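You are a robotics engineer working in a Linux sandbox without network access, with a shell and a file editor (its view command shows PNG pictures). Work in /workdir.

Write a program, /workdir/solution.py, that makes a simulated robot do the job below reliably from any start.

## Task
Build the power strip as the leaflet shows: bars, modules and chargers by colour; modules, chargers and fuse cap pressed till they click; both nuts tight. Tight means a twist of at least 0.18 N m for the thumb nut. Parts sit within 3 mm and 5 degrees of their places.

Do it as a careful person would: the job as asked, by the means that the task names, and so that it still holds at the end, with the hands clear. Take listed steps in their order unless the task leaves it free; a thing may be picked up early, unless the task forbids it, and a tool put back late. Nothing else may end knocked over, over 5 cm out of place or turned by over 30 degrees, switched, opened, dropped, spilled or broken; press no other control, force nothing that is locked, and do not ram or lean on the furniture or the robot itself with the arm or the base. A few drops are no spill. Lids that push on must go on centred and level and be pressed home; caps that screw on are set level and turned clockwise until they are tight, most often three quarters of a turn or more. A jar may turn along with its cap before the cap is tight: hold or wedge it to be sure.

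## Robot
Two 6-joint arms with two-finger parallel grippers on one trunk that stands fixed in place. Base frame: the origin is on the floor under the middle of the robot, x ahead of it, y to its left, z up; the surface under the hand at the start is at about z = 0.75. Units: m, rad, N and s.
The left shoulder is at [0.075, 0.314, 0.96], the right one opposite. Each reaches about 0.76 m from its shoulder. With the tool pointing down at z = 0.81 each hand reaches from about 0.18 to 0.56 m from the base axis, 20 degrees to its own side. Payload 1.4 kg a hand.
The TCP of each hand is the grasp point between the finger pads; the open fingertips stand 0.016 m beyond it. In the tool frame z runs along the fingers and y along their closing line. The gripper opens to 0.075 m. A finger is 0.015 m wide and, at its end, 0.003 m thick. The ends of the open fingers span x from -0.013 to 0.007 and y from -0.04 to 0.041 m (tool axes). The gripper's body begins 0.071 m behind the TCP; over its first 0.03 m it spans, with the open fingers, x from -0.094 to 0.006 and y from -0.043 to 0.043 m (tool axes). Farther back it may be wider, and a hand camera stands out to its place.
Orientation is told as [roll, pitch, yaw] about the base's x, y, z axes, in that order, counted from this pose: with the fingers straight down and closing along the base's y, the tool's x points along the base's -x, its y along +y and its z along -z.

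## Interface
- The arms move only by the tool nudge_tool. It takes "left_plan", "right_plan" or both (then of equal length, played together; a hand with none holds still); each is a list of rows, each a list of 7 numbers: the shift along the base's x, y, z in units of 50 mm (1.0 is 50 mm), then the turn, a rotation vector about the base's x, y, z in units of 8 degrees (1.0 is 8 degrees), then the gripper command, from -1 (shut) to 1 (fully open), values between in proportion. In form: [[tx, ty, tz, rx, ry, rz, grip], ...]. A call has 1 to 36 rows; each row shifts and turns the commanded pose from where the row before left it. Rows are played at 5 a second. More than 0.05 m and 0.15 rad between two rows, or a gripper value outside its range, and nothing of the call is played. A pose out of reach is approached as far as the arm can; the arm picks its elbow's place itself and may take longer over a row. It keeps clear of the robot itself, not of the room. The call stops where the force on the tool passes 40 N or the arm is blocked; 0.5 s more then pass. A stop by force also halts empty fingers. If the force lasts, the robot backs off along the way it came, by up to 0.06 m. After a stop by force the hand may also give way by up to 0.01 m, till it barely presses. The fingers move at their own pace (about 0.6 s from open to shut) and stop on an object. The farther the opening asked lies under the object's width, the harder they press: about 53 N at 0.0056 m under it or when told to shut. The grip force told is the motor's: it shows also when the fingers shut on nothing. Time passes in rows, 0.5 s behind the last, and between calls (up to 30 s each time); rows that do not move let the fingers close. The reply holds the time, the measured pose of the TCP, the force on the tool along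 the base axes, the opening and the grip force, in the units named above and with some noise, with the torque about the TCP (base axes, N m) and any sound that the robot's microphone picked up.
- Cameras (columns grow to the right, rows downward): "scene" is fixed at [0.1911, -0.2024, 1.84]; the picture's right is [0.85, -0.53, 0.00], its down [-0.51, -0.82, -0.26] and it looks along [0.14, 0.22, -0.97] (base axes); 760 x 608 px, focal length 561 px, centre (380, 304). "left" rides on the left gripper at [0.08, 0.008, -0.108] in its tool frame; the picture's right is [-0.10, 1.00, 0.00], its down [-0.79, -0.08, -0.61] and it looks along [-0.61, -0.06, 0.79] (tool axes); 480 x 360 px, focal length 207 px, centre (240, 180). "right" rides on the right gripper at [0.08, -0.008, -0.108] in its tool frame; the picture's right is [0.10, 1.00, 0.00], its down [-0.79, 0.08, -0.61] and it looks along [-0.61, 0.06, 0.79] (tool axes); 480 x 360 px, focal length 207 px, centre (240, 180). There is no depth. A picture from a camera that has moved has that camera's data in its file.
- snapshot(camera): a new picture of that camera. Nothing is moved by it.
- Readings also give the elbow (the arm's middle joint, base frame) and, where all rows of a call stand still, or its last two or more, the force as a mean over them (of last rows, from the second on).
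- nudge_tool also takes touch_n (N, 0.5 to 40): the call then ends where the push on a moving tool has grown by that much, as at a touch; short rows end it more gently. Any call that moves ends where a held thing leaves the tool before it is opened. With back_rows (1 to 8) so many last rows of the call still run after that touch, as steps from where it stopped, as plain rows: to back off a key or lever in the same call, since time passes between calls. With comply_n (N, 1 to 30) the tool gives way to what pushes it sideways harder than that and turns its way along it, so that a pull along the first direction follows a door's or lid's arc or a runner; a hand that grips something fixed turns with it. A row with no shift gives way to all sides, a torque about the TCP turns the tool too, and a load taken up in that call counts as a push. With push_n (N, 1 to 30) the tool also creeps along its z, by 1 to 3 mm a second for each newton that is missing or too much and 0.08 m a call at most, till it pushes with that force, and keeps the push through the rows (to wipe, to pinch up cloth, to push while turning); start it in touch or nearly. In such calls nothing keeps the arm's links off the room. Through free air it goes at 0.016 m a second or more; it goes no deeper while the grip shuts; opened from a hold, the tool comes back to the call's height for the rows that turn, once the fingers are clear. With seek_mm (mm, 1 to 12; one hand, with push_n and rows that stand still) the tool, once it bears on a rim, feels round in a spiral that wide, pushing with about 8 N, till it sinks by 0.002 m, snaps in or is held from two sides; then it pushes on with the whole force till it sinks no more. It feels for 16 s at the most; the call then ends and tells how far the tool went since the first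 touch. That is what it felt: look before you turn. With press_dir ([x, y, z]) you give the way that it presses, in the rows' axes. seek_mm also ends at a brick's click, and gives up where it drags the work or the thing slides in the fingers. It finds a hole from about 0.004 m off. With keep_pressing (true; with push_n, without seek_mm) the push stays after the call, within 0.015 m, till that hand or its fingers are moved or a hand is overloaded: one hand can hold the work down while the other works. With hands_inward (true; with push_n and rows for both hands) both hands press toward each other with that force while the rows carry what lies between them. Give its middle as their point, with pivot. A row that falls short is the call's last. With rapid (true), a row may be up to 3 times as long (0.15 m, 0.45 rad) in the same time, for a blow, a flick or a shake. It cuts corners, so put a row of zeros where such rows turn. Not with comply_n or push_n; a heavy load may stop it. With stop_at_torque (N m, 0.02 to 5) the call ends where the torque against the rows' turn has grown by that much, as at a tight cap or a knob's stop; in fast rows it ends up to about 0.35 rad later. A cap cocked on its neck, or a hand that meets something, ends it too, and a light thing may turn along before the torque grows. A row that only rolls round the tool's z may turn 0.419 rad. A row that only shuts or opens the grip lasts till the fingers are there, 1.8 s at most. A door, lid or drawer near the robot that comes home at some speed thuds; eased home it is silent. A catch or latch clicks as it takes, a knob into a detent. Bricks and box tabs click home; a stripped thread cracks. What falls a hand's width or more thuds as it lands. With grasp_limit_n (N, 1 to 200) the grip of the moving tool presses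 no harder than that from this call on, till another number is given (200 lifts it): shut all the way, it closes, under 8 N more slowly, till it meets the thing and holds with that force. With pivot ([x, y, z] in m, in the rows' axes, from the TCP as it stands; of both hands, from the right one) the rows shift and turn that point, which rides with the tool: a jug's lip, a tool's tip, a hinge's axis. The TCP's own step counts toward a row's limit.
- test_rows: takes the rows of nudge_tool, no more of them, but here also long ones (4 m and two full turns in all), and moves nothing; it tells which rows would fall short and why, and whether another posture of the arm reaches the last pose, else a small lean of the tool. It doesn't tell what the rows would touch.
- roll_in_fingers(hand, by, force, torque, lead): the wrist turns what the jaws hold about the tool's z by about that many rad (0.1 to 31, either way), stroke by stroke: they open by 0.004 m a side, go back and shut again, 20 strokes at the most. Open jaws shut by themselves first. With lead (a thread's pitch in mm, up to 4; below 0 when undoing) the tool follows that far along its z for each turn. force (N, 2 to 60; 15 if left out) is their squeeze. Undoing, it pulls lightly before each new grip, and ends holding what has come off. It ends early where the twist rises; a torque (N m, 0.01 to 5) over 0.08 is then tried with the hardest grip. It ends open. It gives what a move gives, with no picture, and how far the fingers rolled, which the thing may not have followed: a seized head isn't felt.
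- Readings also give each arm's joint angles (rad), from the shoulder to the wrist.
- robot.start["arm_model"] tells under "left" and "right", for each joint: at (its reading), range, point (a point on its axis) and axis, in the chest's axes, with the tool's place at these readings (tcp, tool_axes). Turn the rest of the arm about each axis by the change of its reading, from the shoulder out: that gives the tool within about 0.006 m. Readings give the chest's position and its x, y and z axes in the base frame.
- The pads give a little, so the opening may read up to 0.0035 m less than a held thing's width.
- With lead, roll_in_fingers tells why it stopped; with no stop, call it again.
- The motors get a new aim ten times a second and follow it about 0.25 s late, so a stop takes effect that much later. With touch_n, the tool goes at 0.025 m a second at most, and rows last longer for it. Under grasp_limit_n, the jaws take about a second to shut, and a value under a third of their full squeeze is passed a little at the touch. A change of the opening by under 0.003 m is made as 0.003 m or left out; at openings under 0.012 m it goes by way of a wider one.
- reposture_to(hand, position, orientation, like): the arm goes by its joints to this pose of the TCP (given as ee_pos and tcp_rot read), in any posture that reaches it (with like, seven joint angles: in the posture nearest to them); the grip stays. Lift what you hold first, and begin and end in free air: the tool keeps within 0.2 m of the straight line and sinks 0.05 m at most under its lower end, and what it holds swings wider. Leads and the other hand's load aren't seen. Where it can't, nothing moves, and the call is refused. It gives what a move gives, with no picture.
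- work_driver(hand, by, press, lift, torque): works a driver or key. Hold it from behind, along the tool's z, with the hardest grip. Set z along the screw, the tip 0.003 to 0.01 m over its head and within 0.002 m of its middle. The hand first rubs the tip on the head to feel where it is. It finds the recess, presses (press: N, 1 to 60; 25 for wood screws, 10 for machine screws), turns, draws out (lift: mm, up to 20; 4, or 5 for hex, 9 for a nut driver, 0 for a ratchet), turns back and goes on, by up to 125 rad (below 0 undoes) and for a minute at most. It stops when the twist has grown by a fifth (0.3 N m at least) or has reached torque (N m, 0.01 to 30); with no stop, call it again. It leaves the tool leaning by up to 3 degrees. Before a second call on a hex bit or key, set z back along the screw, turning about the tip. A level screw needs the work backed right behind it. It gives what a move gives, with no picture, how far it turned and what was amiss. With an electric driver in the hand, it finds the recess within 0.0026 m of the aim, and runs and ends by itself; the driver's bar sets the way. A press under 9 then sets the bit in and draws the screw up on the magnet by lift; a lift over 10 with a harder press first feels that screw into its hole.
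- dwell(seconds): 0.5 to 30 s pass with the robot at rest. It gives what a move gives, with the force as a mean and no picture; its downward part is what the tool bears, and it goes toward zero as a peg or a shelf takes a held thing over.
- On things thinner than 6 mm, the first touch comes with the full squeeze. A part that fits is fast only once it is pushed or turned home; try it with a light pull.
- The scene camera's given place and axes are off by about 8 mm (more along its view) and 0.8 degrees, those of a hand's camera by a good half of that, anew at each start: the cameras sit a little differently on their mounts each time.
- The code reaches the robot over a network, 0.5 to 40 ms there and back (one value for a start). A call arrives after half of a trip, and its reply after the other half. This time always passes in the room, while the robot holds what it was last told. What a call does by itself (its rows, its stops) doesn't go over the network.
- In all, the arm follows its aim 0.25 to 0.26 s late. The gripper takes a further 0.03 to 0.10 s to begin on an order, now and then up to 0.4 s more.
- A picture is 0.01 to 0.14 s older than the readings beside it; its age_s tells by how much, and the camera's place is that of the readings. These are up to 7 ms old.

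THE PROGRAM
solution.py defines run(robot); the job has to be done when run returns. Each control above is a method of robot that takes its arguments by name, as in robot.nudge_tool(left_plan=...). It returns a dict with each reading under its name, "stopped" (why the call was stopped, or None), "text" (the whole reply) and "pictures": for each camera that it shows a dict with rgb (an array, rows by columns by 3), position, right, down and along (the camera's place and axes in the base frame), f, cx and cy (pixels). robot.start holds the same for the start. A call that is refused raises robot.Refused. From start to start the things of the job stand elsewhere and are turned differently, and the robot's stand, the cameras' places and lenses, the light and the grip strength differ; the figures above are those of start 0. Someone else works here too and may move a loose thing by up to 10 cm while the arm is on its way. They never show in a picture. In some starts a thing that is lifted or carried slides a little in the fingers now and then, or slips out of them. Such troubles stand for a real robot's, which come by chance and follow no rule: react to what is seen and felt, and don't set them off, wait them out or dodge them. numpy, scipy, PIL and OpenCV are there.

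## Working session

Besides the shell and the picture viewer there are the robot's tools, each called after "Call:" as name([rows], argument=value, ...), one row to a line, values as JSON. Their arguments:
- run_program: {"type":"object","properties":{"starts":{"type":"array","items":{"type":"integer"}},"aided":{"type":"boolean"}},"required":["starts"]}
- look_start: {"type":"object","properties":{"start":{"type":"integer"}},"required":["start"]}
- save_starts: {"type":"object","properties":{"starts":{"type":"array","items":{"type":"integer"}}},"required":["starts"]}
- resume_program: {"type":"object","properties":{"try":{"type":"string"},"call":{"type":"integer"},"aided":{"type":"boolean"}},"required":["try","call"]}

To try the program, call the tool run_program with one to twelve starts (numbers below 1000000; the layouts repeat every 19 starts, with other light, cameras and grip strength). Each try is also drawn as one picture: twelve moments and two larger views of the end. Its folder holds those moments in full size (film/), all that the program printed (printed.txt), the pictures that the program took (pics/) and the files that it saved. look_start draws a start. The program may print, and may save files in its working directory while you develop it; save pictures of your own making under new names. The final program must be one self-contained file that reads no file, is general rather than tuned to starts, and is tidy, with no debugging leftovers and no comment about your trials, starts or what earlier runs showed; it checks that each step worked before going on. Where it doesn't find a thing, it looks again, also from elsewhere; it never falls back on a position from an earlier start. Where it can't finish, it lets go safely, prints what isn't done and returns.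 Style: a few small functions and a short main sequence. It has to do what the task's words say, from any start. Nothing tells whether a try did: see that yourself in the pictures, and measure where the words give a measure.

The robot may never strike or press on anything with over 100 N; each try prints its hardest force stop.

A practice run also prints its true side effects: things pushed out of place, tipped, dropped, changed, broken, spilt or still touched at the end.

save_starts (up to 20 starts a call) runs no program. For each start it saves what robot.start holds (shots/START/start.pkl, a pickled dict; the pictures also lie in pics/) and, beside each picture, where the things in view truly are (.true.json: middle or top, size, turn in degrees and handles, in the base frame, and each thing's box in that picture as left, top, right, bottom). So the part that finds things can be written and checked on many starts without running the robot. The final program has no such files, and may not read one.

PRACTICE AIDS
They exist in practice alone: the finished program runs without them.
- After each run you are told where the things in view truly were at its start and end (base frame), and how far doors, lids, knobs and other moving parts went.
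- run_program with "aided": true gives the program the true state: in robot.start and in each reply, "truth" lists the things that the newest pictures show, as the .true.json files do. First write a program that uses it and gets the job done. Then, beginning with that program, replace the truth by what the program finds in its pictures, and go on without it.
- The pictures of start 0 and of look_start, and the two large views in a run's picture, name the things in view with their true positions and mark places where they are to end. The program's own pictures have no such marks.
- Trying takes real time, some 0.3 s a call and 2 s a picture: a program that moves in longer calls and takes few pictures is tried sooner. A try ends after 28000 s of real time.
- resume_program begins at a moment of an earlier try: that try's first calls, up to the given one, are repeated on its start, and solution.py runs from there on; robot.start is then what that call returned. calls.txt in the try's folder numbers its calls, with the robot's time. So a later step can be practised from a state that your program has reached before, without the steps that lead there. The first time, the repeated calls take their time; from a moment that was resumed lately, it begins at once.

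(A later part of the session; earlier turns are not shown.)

```bash
cd /workdir && cat src/d_view.py src/e_arm.py
```

```text
# ---------------------------------------------------------------- pictures

OPPONENT = np.array([[0.33, 0.33, 0.33], [0.7, -0.7, 0], [0.4, 0.4, -0.8]], np.float32)


class View:
    """One picture, in brightness and two colour channels, scaled so that the table is white."""

    def __init__(self, picture, arm=None, postures=None):
        self.arm, self.postures, self.free = arm, postures, None
        self.focal, self.centre = picture["f"], np.array([picture["cx"], picture["cy"]]) - 0.5
        rgb = np.asarray(picture["rgb"], np.float32)
        self.extent = np.array(rgb.shape[1::-1])
        few = rgb[::4, ::4].reshape(-1, 3)
        grey = few[np.ptp(few, axis=1) <= 0.3 * few.max(1) + 5]
        low, high = np.percentile(grey.sum(1), [70, 92])
        self.rgb = rgb / np.maximum(grey[(grey.sum(1) >= low) & (grey.sum(1) <= high)].mean(0), 40)
        self.image = self.rgb @ OPPONENT.T
        self.slopes = {}

    def pixels(self, points):
        return self.centre + self.focal * points[..., :2] / np.maximum(points[..., 2:], 1e-3)

    def rays(self, pixels):
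        return np.c_[(pixels - self.centre) / self.focal, np.ones(len(pixels))]

    def inside(self, pixels, margin=3):
        return ((pixels >= margin) & (pixels <= self.extent - 1 - margin)).all(-1)

    def change(self, pixels, across, blur):
        """Change of colour over an edge at these pixels (samples x places x 2), along each sample's normal."""
        if blur not in self.slopes:
            smooth = cv2.GaussianBlur(self.image, (0, 0), blur)
            self.slopes[blur] = [cv2.Scharr(smooth, -1, k, 1 - k) * np.hypot(blur, 1.1) * 2.5 / 32 for k in (1, 0)]
        pixels = np.ascontiguousarray(pixels, np.float32)
        return sum(cv2.remap(slope, pixels, None, cv2.INTER_LINEAR) * across[:, k, None, None].astype(np.float32)
                   for k, slope in enumerate(self.slopes[blur]))


def first_hit(view, scene, pixels):
    """Depth and colour that the scene, a list of (shape, pose in the camera's frame), shows at the pixels."""
    depth, colour = np.full(len(pixels), 9.0), np.ones((len(pixels), 3))
    for shape, T in scene:
        corners = apply(T, shape.corners)
        box = view.pixels(corners)
        near = np.flatnonzero(((pixels >= box.min(0)) & (pixels <= box.max(0))).all(1))
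        if len(near) and corners[:, 2].max() > 0:
            hit, solid = shape.cast(T, view.rays(pixels[near]))
            closer = hit < depth[near]
            depth[near[closer]], colour[near[closer]] = hit[closer], shape.colours[solid[closer]]
    return depth, colour


def visible_edges(view, shape, T, others=(), most=500):
    """The edge points of a shape at T that nothing hides from the view."""
    points, faces = apply(T, shape.points), shape.faces @ T[:3, :3].T
    facing = np.einsum("nfk,nk->nf", faces, points) < 0
    rim, outward = facing[:, 0] != facing[:, 1], unit(faces.sum(1))
    sharp = (faces[:, 0] * faces[:, 1]).sum(1) < 0.8
    keep = np.flatnonzero((rim | (sharp & facing.all(1))) & (points[:, 2] > 0.02) & view.inside(view.pixels(points)))
    keep = keep[np.argsort(np.random.default_rng(0).random(len(keep)) * points[keep, 2] ** 2)[:3 * most]]
    points, outward, radius = points[keep], outward[keep], shape.radius[keep] * sharp[keep, None]
    side = unit(np.cross(points, shape.tangents[keep] @ T[:3, :3].T))
    side *= np.where((side * outward).sum(1) < 0, -1, 1)[:, None]
    across = unit(side[:, :2])
    probes = view.pixels(points) + np.array([-1.3, -0.25, 0.25, 1.3])[:, None, None] * across
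    depth, colour = first_hit(view, [(shape, T), *others], probes.reshape(-1, 2))
    depth, colour = depth.reshape(4, -1) - points[:, 2], colour.reshape(4, -1, 3)
    slack = 1.5 * points[:, 2] / view.focal
    contrast = (colour[2] + colour[3] - colour[0] - colour[1]) / 2 @ OPPONENT.T
    bend = np.abs(depth[0] - depth[1] - depth[2] + depth[3]) + np.abs(depth[1] - depth[2] - (depth[0] - depth[3]) / 5.2)
    own = (colour[1] == shape.colours[shape.owner[keep]]).all(1)
    good = own & (depth[1:3].min(0) > -slack) & (depth.min(0) > -6 * slack) & ((size(contrast) > 0.05) | (bend > 0.4 * slack))
    contrast[(colour[1:3] == COLOURS["chrome"]).all(2).any(0)] = 0
    points += radius * (np.where(rim[keep, None], side, outward) - 1.41 * outward)
    good = np.flatnonzero(good)[:most]
    return Edges(view, apply(inv(T), points[good]), across[good], contrast[good], keep[good])


class Edges:
    """Edge points of one thing, their normals in a view, and the change of colour expected over each."""

    def __init__(self, view, points, across, contrast, index=None):
        self.view, self.points, self.across, self.contrast = view, points, across, contrast.astype(np.float32)
        self.plain, self.index = size(contrast) < 0.16, index
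        self.weight = np.where(self.plain, 0.4, 1.0)

    def strength(self, pixels, blur):
        """How like its expected edge each point's surroundings are at these pixels; 1 is a clear edge."""
        change = self.view.change(pixels, self.across, blur)
        along = np.einsum("nkc,nc->nk", change, unit(self.contrast))
        astray = np.sqrt(np.maximum(np.einsum("nkc,nkc->nk", change, change) - along ** 2, 0))
        coloured = (along - 0.6 * astray) / (0.03 + 0.25 * size(self.contrast)[:, None])
        return np.where(self.plain[:, None], np.abs(change[..., 0]) / 0.09, np.maximum(coloured, 0))

    def scores(self, poses, blur):
        """Share of the edges that the picture bears out, for each of many poses."""
        points = np.einsum("kij,nj->nki", poses[:, :3, :3], self.points, optimize=True) + poses[:, :3, 3]
        return self.weight @ np.tanh(0.6 * self.strength(self.view.pixels(points), blur)) / max(self.weight.sum(), 1e-9)

    def offsets(self, T, reach):
        """Pixels from each point to the nearest fitting edge, its weight, and how a step of T changes them."""
        points = apply(T, self.points)
        steps = np.arange(-reach - 0.5, reach + 0.6, 0.5)
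        s = self.strength(self.view.pixels(points)[:, None] + steps[:, None] * self.across[:, None], 0.7)
        peak = (s[:, 1:-1] >= s[:, :-2]) & (s[:, 1:-1] > s[:, 2:]) & (s[:, 1:-1] > 0.45)
        merit = peak * np.tanh(0.6 * s[:, 1:-1]) * np.exp(-0.8 * (steps[1:-1] / reach) ** 2)
        row, best = np.arange(len(s)), merit.argmax(1) + 1
        before, top, after = s[row, best - 1], s[row, best], s[row, best + 1]
        offset = steps[best] + 0.25 * np.clip((after - before) / np.maximum(2 * top - before - after, 1e-6), -1, 1)
        pull = np.c_[self.across, -(self.across * points[:, :2]).sum(1) / points[:, 2]] * self.view.focal / points[:, 2:]
        slope = np.c_[pull, np.cross(points - T[:3, 3], pull)]
        return offset, self.weight * (merit.max(1) > 0) * np.minimum(top, 1), slope


def best_guess(view, shape, T, spread, others):
    """The best-fitting of many poses drawn around T with this covariance, narrowed down round by round."""
    random, root = np.random.default_rng(1), np.linalg.cholesky(spread + 1e-14 * np.eye(6))
    mean, shrunk, best = np.zeros(6), np.eye(6), T
    for _ in range(7):
        edges = visible_edges(view, shape, best, others, 160)
        if len(edges.points) < 10:
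            break
        draws = mean + np.vstack([np.zeros(6), random.normal(size=(700, 6))]) @ shrunk.T
        poses = many_moved(T, draws @ root.T)
        scatter = np.median([size(view.pixels(poses[:, :3, :3] @ p + poses[:, :3, 3]).std(0)) for p in edges.points[:9]])
        scores = edges.scores(poses, float(np.clip(np.round(scatter / 3), 1, 4))) - 0.002 * size(draws) ** 2
        order = np.argsort(-scores)[:30]
        mean, best = draws[order[0]], poses[order[0]]
        if scatter < 2.5:
            break
        shrunk = np.linalg.cholesky(np.cov(draws[order].T) + 0.05 * shrunk @ shrunk.T)
    return best


def colour_votes(view, shape, T, others):
    """For pixels that should show a shape: the brightness expected there, and whether the colour is like its own."""
    inner = shape.body.min(0) + np.ptp(shape.body, axis=0) * np.random.default_rng(3).uniform(0.15, 0.85, (200, 3))
    pixels = view.pixels(apply(T, inner))
    pixels = pixels[view.inside(pixels)].round()
    depth, solid = shape.cast(T, view.rays(pixels))
    shown = (depth < first_hit(view, others, pixels)[0]) & shape.matt[solid]
    seen, wanted = view.image[tuple(pixels[shown].astype(int).T[::-1])], shape.colours[solid[shown]] @ OPPONENT.T
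    tint, hue = seen[:, 1:] / (seen[:, :1] + 0.05), wanted[:, 1:] / (wanted[:, :1] + 0.05)
    nearest = hue * np.clip((tint * hue).sum(1) / (size(hue) ** 2 + 1e-6), 0.35, 1.8)[:, None]
    light = seen[:, 0] / wanted[:, 0]
    return np.c_[wanted[:, 0], (size(tint - nearest) < 0.13 + 0.12 * size(nearest)) & (light > 0.25) & (light < 2.2)]


def colour_fit(votes):
    """From 0.3 to 1: how well the worst of a shape's main colours is borne out."""
    groups = [votes[votes[:, 0] == light, 1] for light in np.unique(votes[:, 0])]
    return min([1.0] + [0.3 + 1.2 * group.mean() for group in groups if len(group) > max(15, len(votes) / 4)])


def fit_shape(view, shape, expected, spread, others):
    """Fits a shape to a view. Gives its pose, the share of edges found, and the evidence as (information, pull)."""
    T, prior = best_guess(view, shape, expected, spread, others), np.linalg.inv(spread + 1e-14 * np.eye(6))
    for reaches in ((3, 2.5), (2, 1.5, 1.5)):
        edges = visible_edges(view, shape, T, others)
        if len(edges.points) < 10:
            return T, 0.0, None
        for reach in reaches:
            offset, weight, slope = edges.offsets(T, reach)
            share = edges.weight @ ((weight > 0) & (np.abs(offset) < 0.9)) / edges.weight.sum()
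            weight = weight / (1 + (3 * offset / reach) ** 2) * 3 / (1 + len(weight) / 250)
            information, pull = slope.T @ (slope * weight[:, None]), slope.T @ (weight * offset)
            pull += information @ gap(T, expected)
            T = moved(expected, np.linalg.solve(information + prior, pull))
    return T, share, (information, pull)


# ---------------------------------------------------------------- arms

DOWN = pose(axes=np.diag([-1.0, 1.0, -1.0]))
UPPER_ARM, FOREARM, ELBOW_BEND, WRIST = 0.264, np.hypot(0.245, 0.06), np.arctan2(0.06, 0.245), 0.074
WRIST_TO_TOOL = np.array([0.044, 0, 0.1663])
JOINT_LOW, JOINT_HIGH = np.array([[-2.0, -1.0, 0.45, -1.535, -1.535, -2.059], [2.0, 2.059, 2.75, 1.535, 1.535, 2.059]])
FRICTION = np.array([0.12, 0.3, 0.25, 0.2, 0.25, 0.25]) * DEG
OPEN = 0.075


def forward(side, q):
    """Tool pose for the joint angles, which all count about the base's positive axes when the tool hangs down."""
    elbow, pitch = q[1] + q[2] - ELBOW_BEND, q[1] + q[2] + q[3] - np.pi
    out = 0.02 + UPPER_ARM * np.sin(q[1]) + FOREARM * np.sin(elbow) - WRIST * np.sin(pitch)
    up = UPPER_ARM * np.cos(q[1]) + FOREARM * np.cos(elbow) - WRIST * np.cos(pitch)
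    axes = turn(Z * q[0]) @ turn(Y * pitch) @ turn(X * q[4]) @ turn(Z * q[5]) @ DOWN[:3, :3]
    return pose(axes @ WRIST_TO_TOOL + [0.06 + out * np.cos(q[0]), 0.3 * side + out * np.sin(q[0]), 0.96 + up], axes)


def backward(side, T):
    """Joint angles for one or many tool poses; beyond its reach the arm comes out stretched."""
    wrist = T[..., :3, 3] - T[..., :3, :3] @ WRIST_TO_TOOL - [0.06, 0.3 * side, 0.96]
    heading = np.arctan2(wrist[..., 1], wrist[..., 0])
    cos, sin, axes = np.cos(heading)[..., None], np.sin(heading)[..., None], T[..., :3, :3] @ DOWN[:3, :3]
    ahead, left = cos * axes[..., 0, :] + sin * axes[..., 1, :], cos * axes[..., 1, :] - sin * axes[..., 0, :]
    pitch = np.arctan2(ahead[..., 2], axes[..., 2, 2])
    out, up = size(wrist[..., :2]) - 0.02 + WRIST * np.sin(pitch), wrist[..., 2] + WRIST * np.cos(pitch)
    bend = np.arccos(np.clip((out ** 2 + up ** 2 - UPPER_ARM ** 2 - FOREARM ** 2) / (2 * UPPER_ARM * FOREARM), -1, 1))
    shoulder = np.arctan2(out, up) - np.arctan2(FOREARM * np.sin(bend), UPPER_ARM + FOREARM * np.cos(bend))
    return np.stack([heading, shoulder, bend + ELBOW_BEND, pitch - shoulder - bend - ELBOW_BEND + np.pi,
                     np.arcsin(np.clip(-left[..., 2], -1, 1)), np.arctan2(left[..., 0], left[..., 1])], -1)


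def joint_room(q):
    return np.minimum(q - JOINT_LOW, JOINT_HIGH - q).min(-1)


def hand_pose(place, yaw=0.0, pitch=0.0, roll=0.0):
    """Fingers down, then pitched so that they point away from the camera's side, then turned; in degrees."""
    return pose(place) @ turned(Z, yaw) @ turned(X, roll) @ turned(Y, -pitch) @ DOWN


class Arm:
    """An arm's readings, and its estimated errors: of its base, joint zeros, sag, play and tool, and a passing rest."""
    ERRORS = np.r_[doubt((10, 5, 6), 0.6), np.array([0.6, 0.8, 0.8, 3.5, 1.5, 1.8, 0.5, 0.5, 0.5, 0.05]) * DEG,
                   doubt((0.7, 0.7, 2), 0.3), doubt(0.9, 0.2)]

    def __init__(self, name, start):
        self.name, self.side = name, 1 if name == "left" else -1
        self.error, self.play, self.q, self.slot = np.zeros(len(self.ERRORS)), 0.0, np.zeros(6), None
        self.read(start)
        picture = start["pictures"][name]
        axes = Rotation.from_matrix(np.c_[picture["right"], picture["down"], picture["along"]]).as_matrix()
        self.mount = inv(self.reading) @ pose(picture["position"], axes)
        self.aim, self.opening, self.squeeze, self.held = self.reading, OPEN, 200, None

    def read(self, reply):
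        axes = Rotation.from_euler("xyz", reply[self.name + "_tcp_rot"]).as_matrix()
        self.reading = pose(reply[self.name + "_ee_pos"], axes) @ DOWN
        q = backward(self.side, self.reading)
        self.play, self.q = np.clip(self.play + (q[0] - self.q[0]) / (0.15 * DEG), -1, 1), q
        self.width = reply[self.name + "_gripper_width"]
        self.force = np.array(reply.get(self.name + "_mean force", reply[self.name + "_ft_force"]))

    def bent(self, q, e):
        """How far the joints truly stand from their readings."""
        q1, q2, q3, q4 = np.moveaxis(q[..., 1:5], -1, 0)
        return e[6:12] + np.stack(np.broadcast_arrays(-(0.12 * DEG + e[15]) * self.play, DEG + e[12] * (np.sin(q1) - 0.7), 0,
                                                      (0.7 * DEG + e[13]) * np.sin(q1 + q2 + q3), -(0.9 * DEG + e[14]) * np.sin(q4), 0), -1)

    def base(self, e):
        foot = pose([0.06, 0.3 * self.side, 0.92])
        return moved(foot, e[:6] - [0, 0, 0, 0, 1.2 * DEG, 0]) @ inv(foot)

    def where(self, q=None, error=None):
        """Where the tool truly is at these joint readings."""
        q, e = self.q if q is None else q, self.error if error is None else error
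        return moved(self.base(e) @ forward(self.side, q + self.bent(q, e)) @ moved(np.eye(4), e[16:22]), e[22:])

    def joints_for(self, poses):
        """The joint readings at which the tool truly has this pose, or each of these."""
        e, poses = self.error, np.array(poses)
        poses[..., :3, 3] -= e[22:25]
        poses[..., :3, :3] = turn(-e[25:]) @ poses[..., :3, :3]
        q = backward(self.side, inv(self.base(e)) @ poses @ inv(moved(np.eye(4), e[16:22])))
        return q - self.bent(q - self.bent(q, e), e)

    def reading_for(self, T):
        return forward(self.side, self.joints_for(T))

    def slopes(self, count):
        slopes, here = np.zeros((6, count)), self.where()
        nudged = np.array([self.where(error=self.error + 1e-5 * e) for e in np.eye(len(self.error))])
        spins = nudged[:, :3, :3] @ here[:3, :3].T
        slopes[:, self.slot] = np.c_[nudged[:, :3, 3] - here[:3, 3], spins[:, [2, 0, 1], [1, 2, 0]]].T / 1e-5
        return slopes

    def absorb(self, step):
        self.error = self.error + step

    def hand(self):
        """The gripper's shapes in the tool's frame."""
        return [(PALM, np.eye(4))] + [(FINGERS[side], pose(Y * side * self.width / 2)) for side in ENDS]


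def finger_edges(view, width, mount):
    counts = (size(np.diff(FINGER_OUTLINE, axis=0)) / MM).astype(int) + 2
    pairs = list(zip(FINGER_OUTLINE, FINGER_OUTLINE[1:], counts))
    points = np.vstack([a + (b - a) * (np.arange(n)[:, None] + 0.5) / n for a, b, n in pairs]) + Y * width / 2
    tangents = np.vstack([np.tile(b - a, (n, 1)) for a, b, n in pairs])
    points, tangents = np.vstack([points, points * [1, -1, 1]]), np.vstack([-tangents, tangents * [1, -1, 1]])
    across = unit(np.cross(apply(inv(mount), points), tangents @ mount[:3, :3])[:, :2])
    return Edges(view, points, across, np.tile([0.5, 0, 0], (len(points), 1)))


def fit_mount(shots, told):
    """The camera's true place on the hand, from pictures of the fingers at several openings, and how well it fits."""
    spread = doubt(6, 0.5)
    draws = np.random.default_rng(2).normal(size=(4000, 6)) * doubt(6, 0.01)
    poses = np.linalg.inv(many_moved(told, draws))
    mount = inv(poses[np.argmax(sum(finger_edges(view, width, told).scores(poses, 3.0) for view, width in shots))])
    for reach in (6, 5, 4, 3, 2, 2, 1.5, 1.5):
        found = [finger_edges(view, width, mount).offsets(inv(mount), reach) for view, width in shots]
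        offset, weight, slope = map(np.concatenate, zip(*found))
        slope = -slope @ both(mount[:3, :3].T) @ carried(mount, np.eye(4))
        weight = 3 * weight / (1 + (3 * offset / reach) ** 2)
        mount = moved(mount, np.linalg.solve(slope.T @ (slope * weight[:, None]) + np.diag(spread ** -2),
                                             slope.T @ (weight * offset) + gap(told, mount) / spread ** 2))
    return mount, np.mean((weight > 0) & (np.abs(offset) < 0.8))
```

```bash
cd /workdir && cat src/f_world.py src/g_motion.py
```

```text
# ---------------------------------------------------------------- what is known

class Part:
    """A thing, with its pose on its parent: the table (None), the chassis or an arm."""

    def __init__(self, name):
        self.name, self.kind, self.shape = name, name.split()[-1], SHAPES[name]
        self.parent, self.local, self.slot, self.long = None, np.eye(4), None, self.shape.high[0] > 0.06

    def where(self):
        return self.parent.where() @ self.local if self.parent else self.local

    def slopes(self, count):
        above = self.parent.where() if self.parent else np.eye(4)
        slopes = carried(above, self.where()) @ self.parent.slopes(count) if self.parent else np.zeros((6, count))
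        slopes[:, self.slot] = both(above[:3, :3])
        return slopes

    def absorb(self, step):
        self.local = moved(self.local, step)


class World:
    """A Kalman filter over the errors of both arms and the poses of all parts."""

    def __init__(self, start):
        self.cov, self.parts = np.zeros((0, 0)), []
        self.arms = [self.enrol(Arm(name, start), Arm.ERRORS) for name in ("left", "right")]

    def enrol(self, item, spread):
        item.slot = len(self.cov) + np.arange(len(spread))
        self.cov = np.pad(self.cov, (0, len(spread)))
        self.cov[item.slot, item.slot] = spread ** 2
        return item

    def add(self, name):
        return self.enrol(Part(name), np.zeros(6))

    def loosen(self, item, spread, keep=1.0):
        """Makes a part's pose, or an arm's passing error, less certain."""
        slot = item.slot[-6:]
        self.cov[slot] *= keep
        self.cov[:, slot] *= keep
        self.cov[slot, slot] += spread ** 2

    def put(self, part, parent, local, spread):
        self.forget(part)
        self.parts.append(part)
        part.parent, part.local = parent, local
        self.loosen(part, spread, keep=0)

    def forget(self, part):
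        self.parts = [other for other in self.parts if other is not part]

    def relative(self, part, frame, offset=np.eye(4)):
        """A part's pose seen from a frame (an arm, a part or the table), and its slopes over the filter's state."""
        origin, T, slopes = frame.where() if frame else np.eye(4), part.where(), part.slopes(len(self.cov))
        if frame:
            slopes = slopes - carried(origin, T) @ frame.slopes(len(self.cov))
        return inv(origin @ offset) @ T, both((origin @ offset)[:3, :3].T) @ slopes

    def attach(self, part, parent, spread):
        change = np.eye(len(self.cov))
        part.local, change[part.slot] = self.relative(part, parent)
        part.parent, self.cov = parent, change @ self.cov @ change.T
        self.loosen(part, spread)

    def correct(self, slopes, information, pull):
        gain = self.cov @ slopes.T @ np.linalg.inv(np.eye(6) + information @ slopes @ self.cov @ slopes.T)
        self.cov = self.cov - gain @ information @ slopes @ self.cov
        self.cov = (self.cov + self.cov.T) / 2
        for item in self.arms + self.parts:
            item.absorb((gain @ pull)[item.slot])

    def expect(self, part, local, spread):
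        """Takes in that a part must lie near this pose on its parent."""
        self.correct(np.eye(len(self.cov))[part.slot], np.diag(spread ** -2), gap(local, part.local) / spread ** 2)

    def read(self, reply):
        for arm in self.arms:
            before = arm.reading
            arm.read(reply)
            way = size(gap(arm.reading, before) * [1, 1, 1, 0.2, 0.2, 0.2])
            keep = np.exp(-way / 0.08)
            arm.error[-6:] *= keep
            self.loosen(arm, Arm.ERRORS[-6:] * np.sqrt(1 - keep ** 2 + min(way / (5 * MM), 0.3)), keep)

    def saved(self):
        return self.cov.copy(), [arm.error.copy() for arm in self.arms], [(p, p.parent, p.local) for p in self.parts]

    def restore(self, saved):
        self.cov, self.parts = saved[0].copy(), [part for part, _, _ in saved[2]]
        for arm, error in zip(self.arms, saved[1]):
            arm.error = error.copy()
        for part, parent, local in saved[2]:
            part.parent, part.local = parent, local

    def postures(self):
        return [(arm.reading, arm.q, arm.play, arm.width) for arm in self.arms]

    def recall(self, postures):
        """Sets the arms as they stood at another moment, to use a picture from then."""
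        for arm, posture in zip(self.arms, postures):
            arm.reading, arm.q, arm.play, arm.width = posture
            arm.error[-6:] = 0
            self.loosen(arm, Arm.ERRORS[-6:], keep=0)

    def hint(self, arm, part, T, spread):
        """Takes in that a part shows near T as reckoned by this arm."""
        local, slopes = self.relative(part, arm)
        self.correct(slopes, np.diag(spread ** -2), gap(inv(arm.where()) @ T, local) / spread ** 2)

    def scene(self, camera, without=None):
        """All shapes with their poses in a camera's frame."""
        hands = [(shape, arm.where() @ T) for arm in self.arms for shape, T in arm.hand()]
        return [(shape, inv(camera) @ T) for shape, T in hands + [(p.shape, p.where()) for p in self.parts if p is not without]]

    def see(self, arm, view, part, slips=()):
        """Updates a part from a picture and gives the share of its edges found; None where it is out of sight.

        Slips are further doubts about its pose, taken on only where they fit the picture clearly better."""
        T, slopes = self.relative(part, arm, arm.mount)
        others = self.scene(arm.where() @ arm.mount, part)
        edges = visible_edges(view, part.shape, T, others)
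        if len(edges.points) < min(len(part.shape.points) / 30, 60):
            return None
        spread, own = slopes @ self.cov @ slopes.T, slopes[:, part.slot]
        floor = np.diag(doubt(0.12, 0.04) ** 2) + np.outer(*[np.r_[unit(T[:3, 3]), 0, 0, 0] * 0.03 * MM / size(part.shape.high)] * 2)
        _, share, evidence = fit_shape(view, part.shape, T, spread + floor, others)
        taken = np.zeros(6)
        for slip in slips:
            if share < 0.85:
                _, other, found = fit_shape(view, part.shape, T, spread + floor + own * slip ** 2 @ own.T, others)
                if other > share + 0.08:
                    share, evidence, taken = other, found, slip
        if share >= SEEN:
            self.loosen(part, taken)
            soften = np.linalg.inv(np.eye(6) + evidence[0] @ floor)
            self.correct(slopes, soften @ evidence[0], soften @ evidence[1])
        note("see", arm.name, part.name, len(edges.points), round(share, 2), taken.any(), gap(self.relative(part, arm, arm.mount)[0], T))  #D
        return share


SEEN = 0.5


# ---------------------------------------------------------------- moving

class Trouble(Exception):
    """A step did not work."""


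def lerp(start, end, stride, swing=6 * DEG):
    """Poses along the straight way, without its start."""
    step = gap(end, start)
    count = int(max(1, np.ceil(size(step[:3]) / stride), np.ceil(size(step[3:]) / swing)))
    return [moved(start, step * (k + 1) / count) for k in range(count)]


class Rig:
    """The robot together with what is known of its surroundings."""

    def __init__(self, robot):
        self.robot, self.world = robot, World(robot.start)
        self.arms, self.heard, self.chassis = self.world.arms, "", None

    def play(self, arm, aims, rest=1, **options):
        """Sends the arm's aim through these poses, then rests for some rows. Gives why it stopped early, if it did."""
        grip = float(np.clip(2 * arm.opening / OPEN - 1, -1, 1))
        steps = [gap(b, a) / doubt(50, 8) for a, b in zip([arm.aim] + aims, aims)] + [np.zeros(6)] * rest
        rows = [[*map(float, step.round(5)), grip] for step in steps]
        for first in range(0, len(rows), 36):
            reply = self.robot.nudge_tool(**{arm.name + "_plan": rows[first:first + 36]}, **options)
            self.world.read(reply)
            self.heard += reply["text"]
            if reply["stopped"]:
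                break
        arm.aim = arm.reading if reply["stopped"] or "push_n" in options else ([arm.aim] + aims)[-1]
        played(arm, rows, options, reply)  #D
        return reply["stopped"]

    def follow(self, arm, readings, rest=1, **options):
        """Moves through free air along these readings, aiming each joint ahead by what its friction takes."""
        joints = np.vstack([arm.q, backward(arm.side, np.array(readings))])
        lead = backward(arm.side, arm.aim) - arm.q
        aims = []
        for before, q in zip(joints, joints[1:]):
            lead = np.clip(lead + 2 * (q - before), -FRICTION, FRICTION)
            aims += lerp(([arm.aim] + aims)[-1], forward(arm.side, q + lead), 0.049, 0.149)
        stopped = self.play(arm, aims, rest, **options)
        if not stopped and np.abs(np.diff(joints, axis=0)).sum() > 3 * DEG:
            arm.aim = moved(arm.aim, 0.5 * gap(forward(arm.side, arm.q + lead), arm.aim))
        return stopped

    def line(self, arm, T, stride=0.02, rest=1, **options):
        return self.follow(arm, lerp(arm.reading, arm.reading_for(T), stride), rest, **options)

    def swing(self, arm, T, rest=1):
        """Moves by the joints."""
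        goal = backward(arm.side, arm.reading_for(T))
        count = int(np.abs((goal - arm.q) * [2, 2, 2, 1.3, 1.3, 1]).max() / 0.12) + 1
        return self.follow(arm, [forward(arm.side, q) for q in np.linspace(arm.q, goal, count + 1)[1:]], rest)

    def grip(self, arm, opening, squeeze=200):
        arm.opening = opening
        self.play(arm, [], 2, grasp_limit_n=squeeze)

    def view(self, arm):
        picture = self.robot.snapshot(camera=arm.name)["pictures"][arm.name]
        shot(self, arm, picture)  #D
        return View(picture, arm, self.world.postures())
```

```bash
cd /workdir && cat src/h_find.py src/i_plan.py src/dbg.py
```

```text
# ---------------------------------------------------------------- finding things

CELL, BLANK = 2.5 * MM, 0.9
GRID = np.stack(np.meshgrid(0.08 + np.arange(360) * CELL, np.arange(600) * CELL - 0.73, indexing="ij"), -1)


def camera_of(world, view):
    world.recall(view.postures)
    return view.arm.where() @ view.arm.mount


def uncovered(view, scene, margin):
    """A mask of the pixels that lie clear of the scene's shapes."""
    mask = np.ones(view.extent[::-1], np.uint8)
    for shape, T in scene:
        points = apply(T, shape.points)
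        pixels = np.int32(view.pixels(points).round())
        for index in np.unique(shape.owner[points[:, 2] > 0.02]):
            cv2.fillConvexPoly(mask, cv2.convexHull(pixels[(shape.owner == index) & (points[:, 2] > 0.02)]), 0)
    return cv2.erode(mask, np.ones((2 * margin + 1,) * 2))


def clarity(world, view, points):
    """Pixels of a grid of points in a view, and how well it shows them."""
    camera = camera_of(world, view)
    if view.free is None:
        free = uncovered(view, [(shape, inv(view.arm.mount) @ T) for shape, T in view.arm.hand()], 8)
        free[int(0.8 * len(free)):] = 0
        view.free = np.minimum(cv2.distanceTransform(np.pad(free, 1), cv2.DIST_L2, 3)[1:-1, 1:-1] / 20, 1) ** 2
    local = apply(np.float32(inv(camera)), np.float32(points))
    pixels = np.float32(view.pixels(local))
    shown = cv2.remap(view.free, pixels, None, cv2.INTER_LINEAR) * (local[..., 2] > 0.03)
    return pixels, np.float32(shown * np.maximum((camera[2, 3] - points[..., 2]) * 0.25 / (local ** 2).sum(-1), 0) ** 3)


def features(image):
    """Brightness, tint and the strength of sharp edges."""
    slope = np.hypot(*[cv2.Sobel(image[..., 0], -1, k, 1 - k) for k in (0, 1)]) / 4
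    return np.dstack([0.6 * (image[..., 0] - BLANK), image[..., 1:] / (image[..., :1] + 0.15), 0.25 * np.tanh(np.maximum(slope - 0.015, 0) * 14)])


def overview(world, views, height, masks=None):
    """The views' features laid onto a level plane; nil where none shows it, and where the masks cover it."""
    points = np.dstack([GRID, np.full(GRID.shape[:2], height)])
    total, weights = 0, 1e-3
    for view in views:
        pixels, weight = clarity(world, view, points)
        open_weight = weight * (cv2.remap(masks[view], pixels, None, cv2.INTER_NEAREST) if masks else 1)
        total = total + features(cv2.remap(view.image, pixels, None, cv2.INTER_LINEAR)) * open_weight[..., None]
        weights = weights + (0.9 * open_weight + 0.1 * weight)[..., None]
    return total / weights


def stamp(shape, rest, height):
    """How a resting shape shows in an overview, with a rim of table, and a weight for each cell as last channel."""
    reach = int(size(apply(rest, shape.corners)[:, :2]).max() / CELL) + 8
    cells = np.stack(np.meshgrid(*[np.arange(-reach, reach + 0.1, 0.5) * CELL] * 2, indexing="ij"), -1)
    layers = []
    for slope in disc(0.9, 6):
        eye = pose([*slope, height + 1]) @ DOWN
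        rays = apply(inv(eye), np.c_[cells.reshape(-1, 2), np.full(cells[..., 0].size, height)])
        depth, solid = [a.reshape(cells.shape[:2]) for a in shape.cast(inv(eye) @ rest, rays)]
        level = np.minimum(*[np.abs(depth - np.roll(depth, step, (0, 1))) for step in ENDS]) < 0.1 * MM
        colours = np.where(depth[..., None] < 9, shape.colours[solid] * (0.65 + 0.35 * level[..., None]), BLANK)
        layer = cv2.GaussianBlur(np.float32(np.dstack([colours @ OPPONENT.T, depth < 9])), (0, 0), 0.8)[::2, ::2]
        layers.append(np.dstack([features(layer[..., :3]), layer[..., 3]]))
    image = np.mean(layers, 0)
    image[..., -1] += cv2.dilate(np.float32(image[..., -1] > 0.4), np.ones((9, 9))) * 0.4
    return image


def likely_poses(world, views, shape, rest, region=True, masks=None):
    """The poses at which the views look most like the resting shape, each after its score."""
    levels = apply(rest, shape.body)[:, 2]
    height = levels.max() - (0.5 if np.ptp(shape.body, axis=0)[1] < 5 * MM else 0.1) * np.ptp(levels)
    image, pattern = overview(world, views, height, masks), stamp(shape, rest, height)
    if np.ptp(shape.colours[0]) > 0.2:
        image[..., ::3] *= 0.25
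        pattern[..., ::3] *= 0.25
    middle = len(pattern) // 2
    symmetric = (np.abs(pattern - pattern[::-1, ::-1]).sum((0, 1)) < 0.2 * np.abs(pattern).sum((0, 1)) + 1).all()
    best, best_yaw = np.zeros((2, *image.shape[:2]), np.float32)
    spectra = fft.rfft2(np.roll([*cv2.split(image), (image ** 2).sum(2)], middle, (1, 2)))
    for yaw in np.arange(0, 180 if symmetric else 360, np.clip(300 / middle - 2.5, 2, 15)):
        spin = cv2.getRotationMatrix2D((middle, middle), yaw, 1)
        *wanted, weight = [cv2.warpAffine(channel, spin, channel.shape) for channel in cv2.split(pattern)]
        weight /= weight.sum()
        tint = (wanted * weight).sum((1, 2), keepdims=True)
        means = fft.irfft2(spectra * fft.rfft2(weight, best.shape).conj())
        match = fft.irfft2((spectra[:-1] * fft.rfft2((wanted - tint) * weight, best.shape).conj()).sum(0))
        scatter = means[-1] - (means[:-1] ** 2).sum(0) + (weight * (wanted - tint) ** 2).sum()
        score = 2 * match / (scatter + ((means[:-1] - tint) ** 2).sum(0)) * region
        best_yaw[score > best], best = yaw, np.maximum(best, score)
    peaks = np.argwhere((best > 0) & (best == cv2.dilate(best, np.ones((9, 9)))))
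    peaks = peaks[np.argsort(-best[tuple(peaks.T)])[:20]]
    return [(best[i, j], pose([*GRID[i, j], 0]) @ turned(Z, best_yaw[i, j]) @ rest) for i, j in peaks]


def lying(shape, axes=np.eye(4), height=0.0):
    """The pose of a shape so turned that rests this many millimetres over the table."""
    return pose(Z * (TABLE + height * MM - apply(axes, shape.corners)[:, 2].min())) @ axes


def lying_doubt(part, mm, degrees):
    return doubt((mm, mm, 0.8), (1.5, 0.4, degrees / 4) if part.long else (1.5, 1.5, degrees))


def usual_rests(part):
    upright = np.eye(4)
    ways = {"deck": [(upright, 12)], "plate": [(upright, 12)], "fuse": [(upright, 3)],
            "bar": [(upright, 1.5), (turned(X, 90), 0)], "charger": [(upright, 2), (turned(Y, 90), 0)]}
    return [lying(part.shape, *way) for way in ways.get(part.kind, [(upright, 0)])]


def best_views(world, views, part):
    corners = apply(part.where(), part.shape.corners)
    return sorted(views, key=lambda view: -(clarity(world, view, corners[None])[1] ** 0.2).mean())


def agreement(world, views, part, count):
    """Fits a part to the views that show it best, and tells how well its edges and colours are borne out."""
    views, shares, votes = best_views(world, views, part)[:count + 2], [], [np.zeros((0, 2))]
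    for view in views:
        world.recall(view.postures)
        share = world.see(view.arm, view, part)
        shares += [] if share is None else [share]
        if len(shares) == count or (len(shares) >= 2 and max(shares) < 0.35):
            break
    for view in views if sum(shares) > SEEN else []:
        camera = camera_of(world, view)
        votes.append(colour_votes(view, part.shape, inv(camera) @ part.where(), world.scene(camera, part)))
    return sum(shares) / max(len(shares), min(2, len(views))) * colour_fit(np.vstack(votes))


def overlaps(world, part, T):
    middle, margin = apply(T, part.shape.body.mean(0)), np.ptp(part.shape.body, axis=0).min() / 3
    inner = [(apply(inv(other.where()), middle), other.shape.body) for other in world.parts if other is not part]
    return any(((point > body.min(0) - margin) & (point < body.max(0) + margin)).all() for point, body in inner)


def settle_on(world, views, part, guesses, spread):
    """Puts a part where the best of the guesses leads; it counts as not found if none fits the views."""
    world.forget(part)
    before = best = world.saved()
    record = SEEN
    for T in guesses:
        world.restore(before)
        world.put(part, None, T, spread)
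        share = agreement(world, views, part, 4)
        note("guess", part.name, T[:3, 3] * 1e3, share)  #D
        if share > record:
            record, best = share, world.saved()
    world.restore(best)
    return part in world.parts


def unknown(world, views, margin=1):
    return {view: uncovered(view, world.scene(camera_of(world, view)), margin) for view in views}


def discover(world, views, part, rests, region):
    world.forget(part)
    masks = unknown(world, views)
    guesses = []
    for rest in rests:
        found = [guess for guess in likely_poses(world, views, part.shape, rest, region, masks) if not overlaps(world, part, guess[1])]
        guesses += [T for score, T in found[:5] if score > found[0][0] - 0.15]
        note("discover", part.name, [round(float(g[0]), 2) for g in found[:5]])  #D
    return settle_on(world, views, part, [other for T in guesses for other in lookalikes(part, T)], lying_doubt(part, 6, 10))


def lookalikes(part, T):
    """A pose, and those that are easily mistaken for it."""
    if part.kind == "bar":
        return [pose([*T[:2, 3], 0]) @ turned(Z, heading(T[:3, 0])) @ rest for rest in usual_rests(part)]
    yaws = (0, 90) if part.kind == "module" else (0, 180) if part.kind == "charger" and T[2, 2] < 0.5 else (0,)
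    middle = pose(apply(T, part.shape.body.mean(0)))
    return [middle @ turned(Z, yaw) @ inv(middle) @ T for yaw in yaws]


def find_leaflet(world, views):
    """Adds the leaflet, which stands behind the work, as an obstacle."""
    foot, behind = SHAPES["leaflet foot"], GRID[..., 0] - max(part.where()[0, 3] for part in world.parts if part.long)
    for score, T in likely_poses(world, views, foot, lying(foot), (behind > 0.03) & (behind < 0.22), unknown(world, views, 4))[:1]:
        note("discover", "leaflet", [round(float(score), 2)])  #D
        world.put(world.add("leaflet"), None, T @ turned(Z, 0 if T[0, 0] > 0 else 180) @ shifted(-4), doubt(1, 1))


def beside(chassis):
    """The cells where parts may lie: not far in front of the chassis, where the table ends."""
    return GRID[..., 0] > chassis.where()[0, 3] - 0.21


# ---------------------------------------------------------------- planning

def box_points(low, high, spacing):
    points = np.stack(np.meshgrid(*[np.linspace(a, b, int((b - a) / spacing) + 2) for a, b in zip(low, high)]), -1)
    return points[((points == low) | (points == high)).any(-1)] * MM


def finger_points():
    rows = [[z] + [np.interp(z, FINGER_LEVELS[:, 0], column) for column in FINGER_LEVELS.T[1:]] for z in np.arange(16, -66, -4.5)]
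    return np.array([(x, side * y, z) for z, far, close, *faces in rows for y in faces for side in ENDS
                     for x in np.linspace(far, close, int((close - far) / 6) + 2)]) * MM


FINGER_POINTS = finger_points()
BULK_POINTS = np.vstack([box_points((-94, -52, -101), (6, 52, -69), 13), box_points((-80, -36, -210), (-8, 36, -101), 25),
                         apply(shifted(80, 0, -108) @ turned(Y, -37.6), box_points((-22, -31, -30), (22, 31, 2), 13))])


def fingers_at(opening):
    return FINGER_POINTS + np.sign(FINGER_POINTS) * Y * opening / 2


class Relief:
    """The heights of all known things over the table, in cells of a millimetre."""

    def __init__(self, world, without=()):
        heights = np.full((900, 1500), TABLE, np.float32)
        solids = [apply(part.where(), solid) for part in world.parts if part not in without for solid in part.shape.solids]
        for solid in sorted(solids, key=lambda solid: solid[:, 2].max()):
            cv2.fillConvexPoly(heights, cv2.convexHull(self.cells(solid)[:, ::-1].copy()), solid[:, 2].max())
        self.heights = {0: heights}

    def cells(self, points):
        return np.clip((points[..., :2] - GRID[0, 0]) / MM + 0.5, 0, [899, 1499]).astype(np.int32)

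    def room(self, poses, points, margin):
        """How high the points stay, at each pose, over whatever lies within the margin (mm) of them."""
        if margin not in self.heights:
            self.heights[margin] = cv2.dilate(self.heights[0], cv2.getStructuringElement(cv2.MORPH_ELLIPSE, (2 * margin + 1,) * 2))
        places = points @ poses[:, :3, :3].transpose(0, 2, 1) + poses[:, None, :3, 3]
        cells = self.cells(places)
        return (places[..., 2] - self.heights[margin][cells[..., 0], cells[..., 1]]).min(1)


# How each kind is gripped: the closing line as a turn of the part's y, the width, the middle of the pads and a cost.
HOLDS = {
    "bar": [(np.eye(4), 3, (0, 0, z), cost) for z, cost in ((3, 0), (7, 1))],
    "deck": [(np.eye(4), 56, (0, 0, z), cost) for z, cost in ((2, 0), (5, 1))] + [(turned(Z, 90), 5, (0, 0, z), z - 8) for z in (13, 14, 15, 16)],
    "plate": [(np.eye(4), 58, (0, 0, z), cost) for z, cost in ((2, 0), (5, 1))],
    "module": [(turned(Z, yaw), 40, (0, 0, z), cost) for yaw in (0, 90) for z, cost in ((19, 0), (24, 1))],
    "block": [(turned(Z, yaw), width, (0, 0, z), cost) for yaw, width in ((0, 56), (90, 34)) for z, cost in ((12, 0), (15, 0.5))],
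    "nut": [(turned(Z, yaw + 22.5), 26.4, (0, 0, z), cost) for yaw in range(0, 180, 45) for z, cost in ((11, 0), (13.5, 0.5))],
    "fuse": [(turned(Z, yaw), 6.3, (0, 0, 29), 0) for yaw in range(0, 180, 30)],
    "cap": [(turned(Z, yaw), 21, (0, 0, 16), 0) for yaw in range(0, 180, 30)],
    "charger": [(turned(Z, yaw), width, (x, 0, z), cost + abs(x) / 5) for yaw, width in ((0, 33), (90, 22))
                for z, cost in ((28, 0), (35, 0.5)) for x in ((0,) if yaw else (-3.5, 0, 3.5))]}
PAD = shifted(0, 0, 8)


class Grasps:
    """All ways to hold a part: the tool's pose in its frame, the width between the fingers, and a cost."""

    def __init__(self, part):
        rolls = {"bar": range(-32, 33, 4), "deck": (-8, -4, 0, 4, 8)}.get(part.kind, (0,))
        pitches = range(-35, 36, 7) if part.long else range(-175, 181, 5) if part.kind == "charger" else range(-40, 46, 5)
        rows = [(shifted(*middle) @ line @ turned(Z, flip) @ turned(X, roll) @ turned(Y, -pitch) @ DOWN @ inv(PAD), width * MM, cost + abs(roll) / 2)
                for line, width, middle, cost in HOLDS[part.kind] for flip in (0, 180) for pitch in pitches for roll in rolls]
        self.poses, self.widths, self.costs = map(np.array, zip(*rows))


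def raised(poses, height):
    poses = np.array(poses)
    poses[..., 2, 3] += height
    return poses


def reach_costs(arm, hands):
    """The cost of working at each of these tool poses; infinite beyond the arm's reach."""
    q, above = arm.joints_for(hands), arm.joints_for(raised(hands, 0.05))
    room = np.minimum(joint_room(q), joint_room(above))
    lean = np.arccos(np.clip(-hands[..., 2, 2], -1, 1))
    cost = (lean / (30 * DEG)) ** 2 + 2 * np.maximum(1 - room / (20 * DEG), 0) ** 2 + 0.1 * q[..., 5] ** 2
    return np.where((room > 2 * DEG) & (lean < 62 * DEG) & (q[..., 0] * arm.side > -1.15) & (q[..., 1] > 0), cost, np.inf)


def crowd_costs(relief, hands, widths):
    """The cost of the open hand's nearness to other things; infinite where it would touch them."""
    costs = np.where(relief.room(hands, BULK_POINTS, 7) > 4 * MM, 0, np.inf)
    for width in np.unique(widths):
        chosen = np.flatnonzero((widths == width) & (costs == 0))
        costs[chosen] = np.select([relief.room(hands[chosen], fingers_at(width + gape), margin) > 0.7 * MM for gape, margin in GAPES],
                                  [0, 0.5, 2], np.inf)
    return costs


GAPES = ((14 * MM, 4), (9 * MM, 2), (5 * MM, 1))


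def cheapest_way(world, part, grasps, goals, stops):
    """The cheapest chain of carries from where a part lies to a goal, by way of the stops.

    Gives its cost and its first carry: the arm, the grasp's number and where that carry ends."""
    places, relief = np.array([part.where(), *goals, *stops]), Relief(world, [part])
    hands = places[:, None] @ grasps.poses
    costs = np.stack([reach_costs(arm, hands) for arm in world.arms], 1) + grasps.costs / 2
    checked = set()
    while True:
        reached, carries = np.r_[0, np.full(len(places) - 1, np.inf)], {0: []}
        for _ in range(3):
            taken = reached[:, None, None] + costs
            total = (taken.min(0) + costs).reshape(len(places), -1) + 3
            for end in np.flatnonzero(total.min(1) < reached):
                arm, grasp = divmod(total[end].argmin(), len(grasps.poses))
                start = taken[:, arm, grasp].argmin()
                reached[end], carries[end] = total[end].min(), carries[start] + [(arm, grasp, end)]
        goal = 1 + reached[1:1 + len(goals)].argmin()
        if goal not in carries:
            return np.inf, None
        fresh = {0, *[end for _, _, end in carries[goal]]} - checked
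        if not fresh:
            arm, grasp, end = carries[goal][0]
            note("way", part.name, reached[goal], [(int(a), int(g), int(e)) for a, g, e in carries[goal]], len(goals), len(checked))  #D
            return reached[goal], (world.arms[arm], grasp, end - 1)
        for index in fresh:
            open_ = np.flatnonzero(np.isfinite(costs[index]).any(0))
            costs[index][:, open_] += crowd_costs(relief, hands[index, open_], grasps.widths[open_])
        checked |= fresh


def route(world, arm, T):
    """Readings along the lowest way to a tool pose that passes clear over everything."""
    relief, goal = Relief(world, [other.held for other in world.arms]), arm.joints_for(T)
    load = [apply(arm.held.local, arm.held.shape.points[::5])] if arm.held else []
    points = np.vstack([fingers_at(max(arm.width, arm.opening))[::3], BULK_POINTS, *load])
    count = int(np.abs((goal - arm.q) * [2, 2, 2, 1.3, 1.3, 1]).max() / (0.08 if arm.held else 0.12)) + 1
    level = np.array([arm.where(q) for q in np.linspace(arm.q, goal, count + 1)])
    needed = np.maximum(0.018 - relief.room(level, points, 18), 0)
    lifts = np.minimum(np.maximum.accumulate(needed), np.maximum.accumulate(needed[::-1])[::-1])
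    joints = np.clip(arm.joints_for(raised(level, lifts)), JOINT_LOW + 0.02, JOINT_HIGH - 0.02)
    note("route", arm.name, count, lifts.max(), relief.room(np.array([arm.where(q) for q in joints]), points, 4).min())  #D
    return [forward(arm.side, q) for q in [*joints[int(lifts[0] < MM):count + int(lifts[-1] > MM)], goal]]


import pickle, copy
_LOG = []
_SHOTS = []
np.set_printoptions(precision=1, suppress=True, linewidth=200)
def note(*a):
    if not _LOG: _LOG.append(open('log.txt', 'w'))
    a = [(x / doubt(1, 1)) if isinstance(x, np.ndarray) and x.shape == (6,) else round(float(x), 4) if isinstance(x, (float, np.floating)) else x for x in a]
    print(*a, file=_LOG[0], flush=True)
_CALLS = [0]
_TRUTH = {}
class Spy:
    def __init__(s, r): s.r = r; s.start = r.start; s.Refused = r.Refused
    def __getattr__(s, n):
        def f(**k):
            _CALLS[0] += 1
            r = getattr(s.r, n)(**k)
            if 'truth' in r: _TRUTH['t'] = r['truth']
            return r
        return f
def played(arm, rows, options, reply):
    extra = [l for l in reply['text'].split('\n') if not l.startswith(('left_', 'right_', 'chest', 'clock', 'left joints', 'right joints'))]
    note('#%d' % _CALLS[0], reply['clock'], arm.name[0], len(rows), options or '', 'at', arm.where()[:3, 3] * 1e3, 'lag', gap(arm.aim, arm.reading)[:3] * 1e3, 'F', arm.force, 'w', arm.width * 1e3, *extra)
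def shot(rig, arm, picture):
    w = rig.world
    _SHOTS.append(dict(call=_CALLS[0], arm=arm.name, pic={**picture, 'rgb': cv2.imencode('.png', picture['rgb'])[1]}, truth=_TRUTH.get('t'), cov=w.cov.astype(np.float64),
        arms=[{k: copy.copy(v) if k != 'held' else (w.parts.index(v) if v else None) for k, v in a.__dict__.items()} for a in w.arms],
        parts=[dict(name=p.name, local=p.local.copy(), slot=p.slot, parent=None if p.parent is None else (w.arms + w.parts).index(p.parent)) for p in w.parts]))
    note('#%d' % _CALLS[0], 'shot', len(_SHOTS) - 1, arm.name)
    with open('shots.pkl', 'ab') as f: pickle.dump(_SHOTS[-1], f)
    _SHOTS[-1] = None
```

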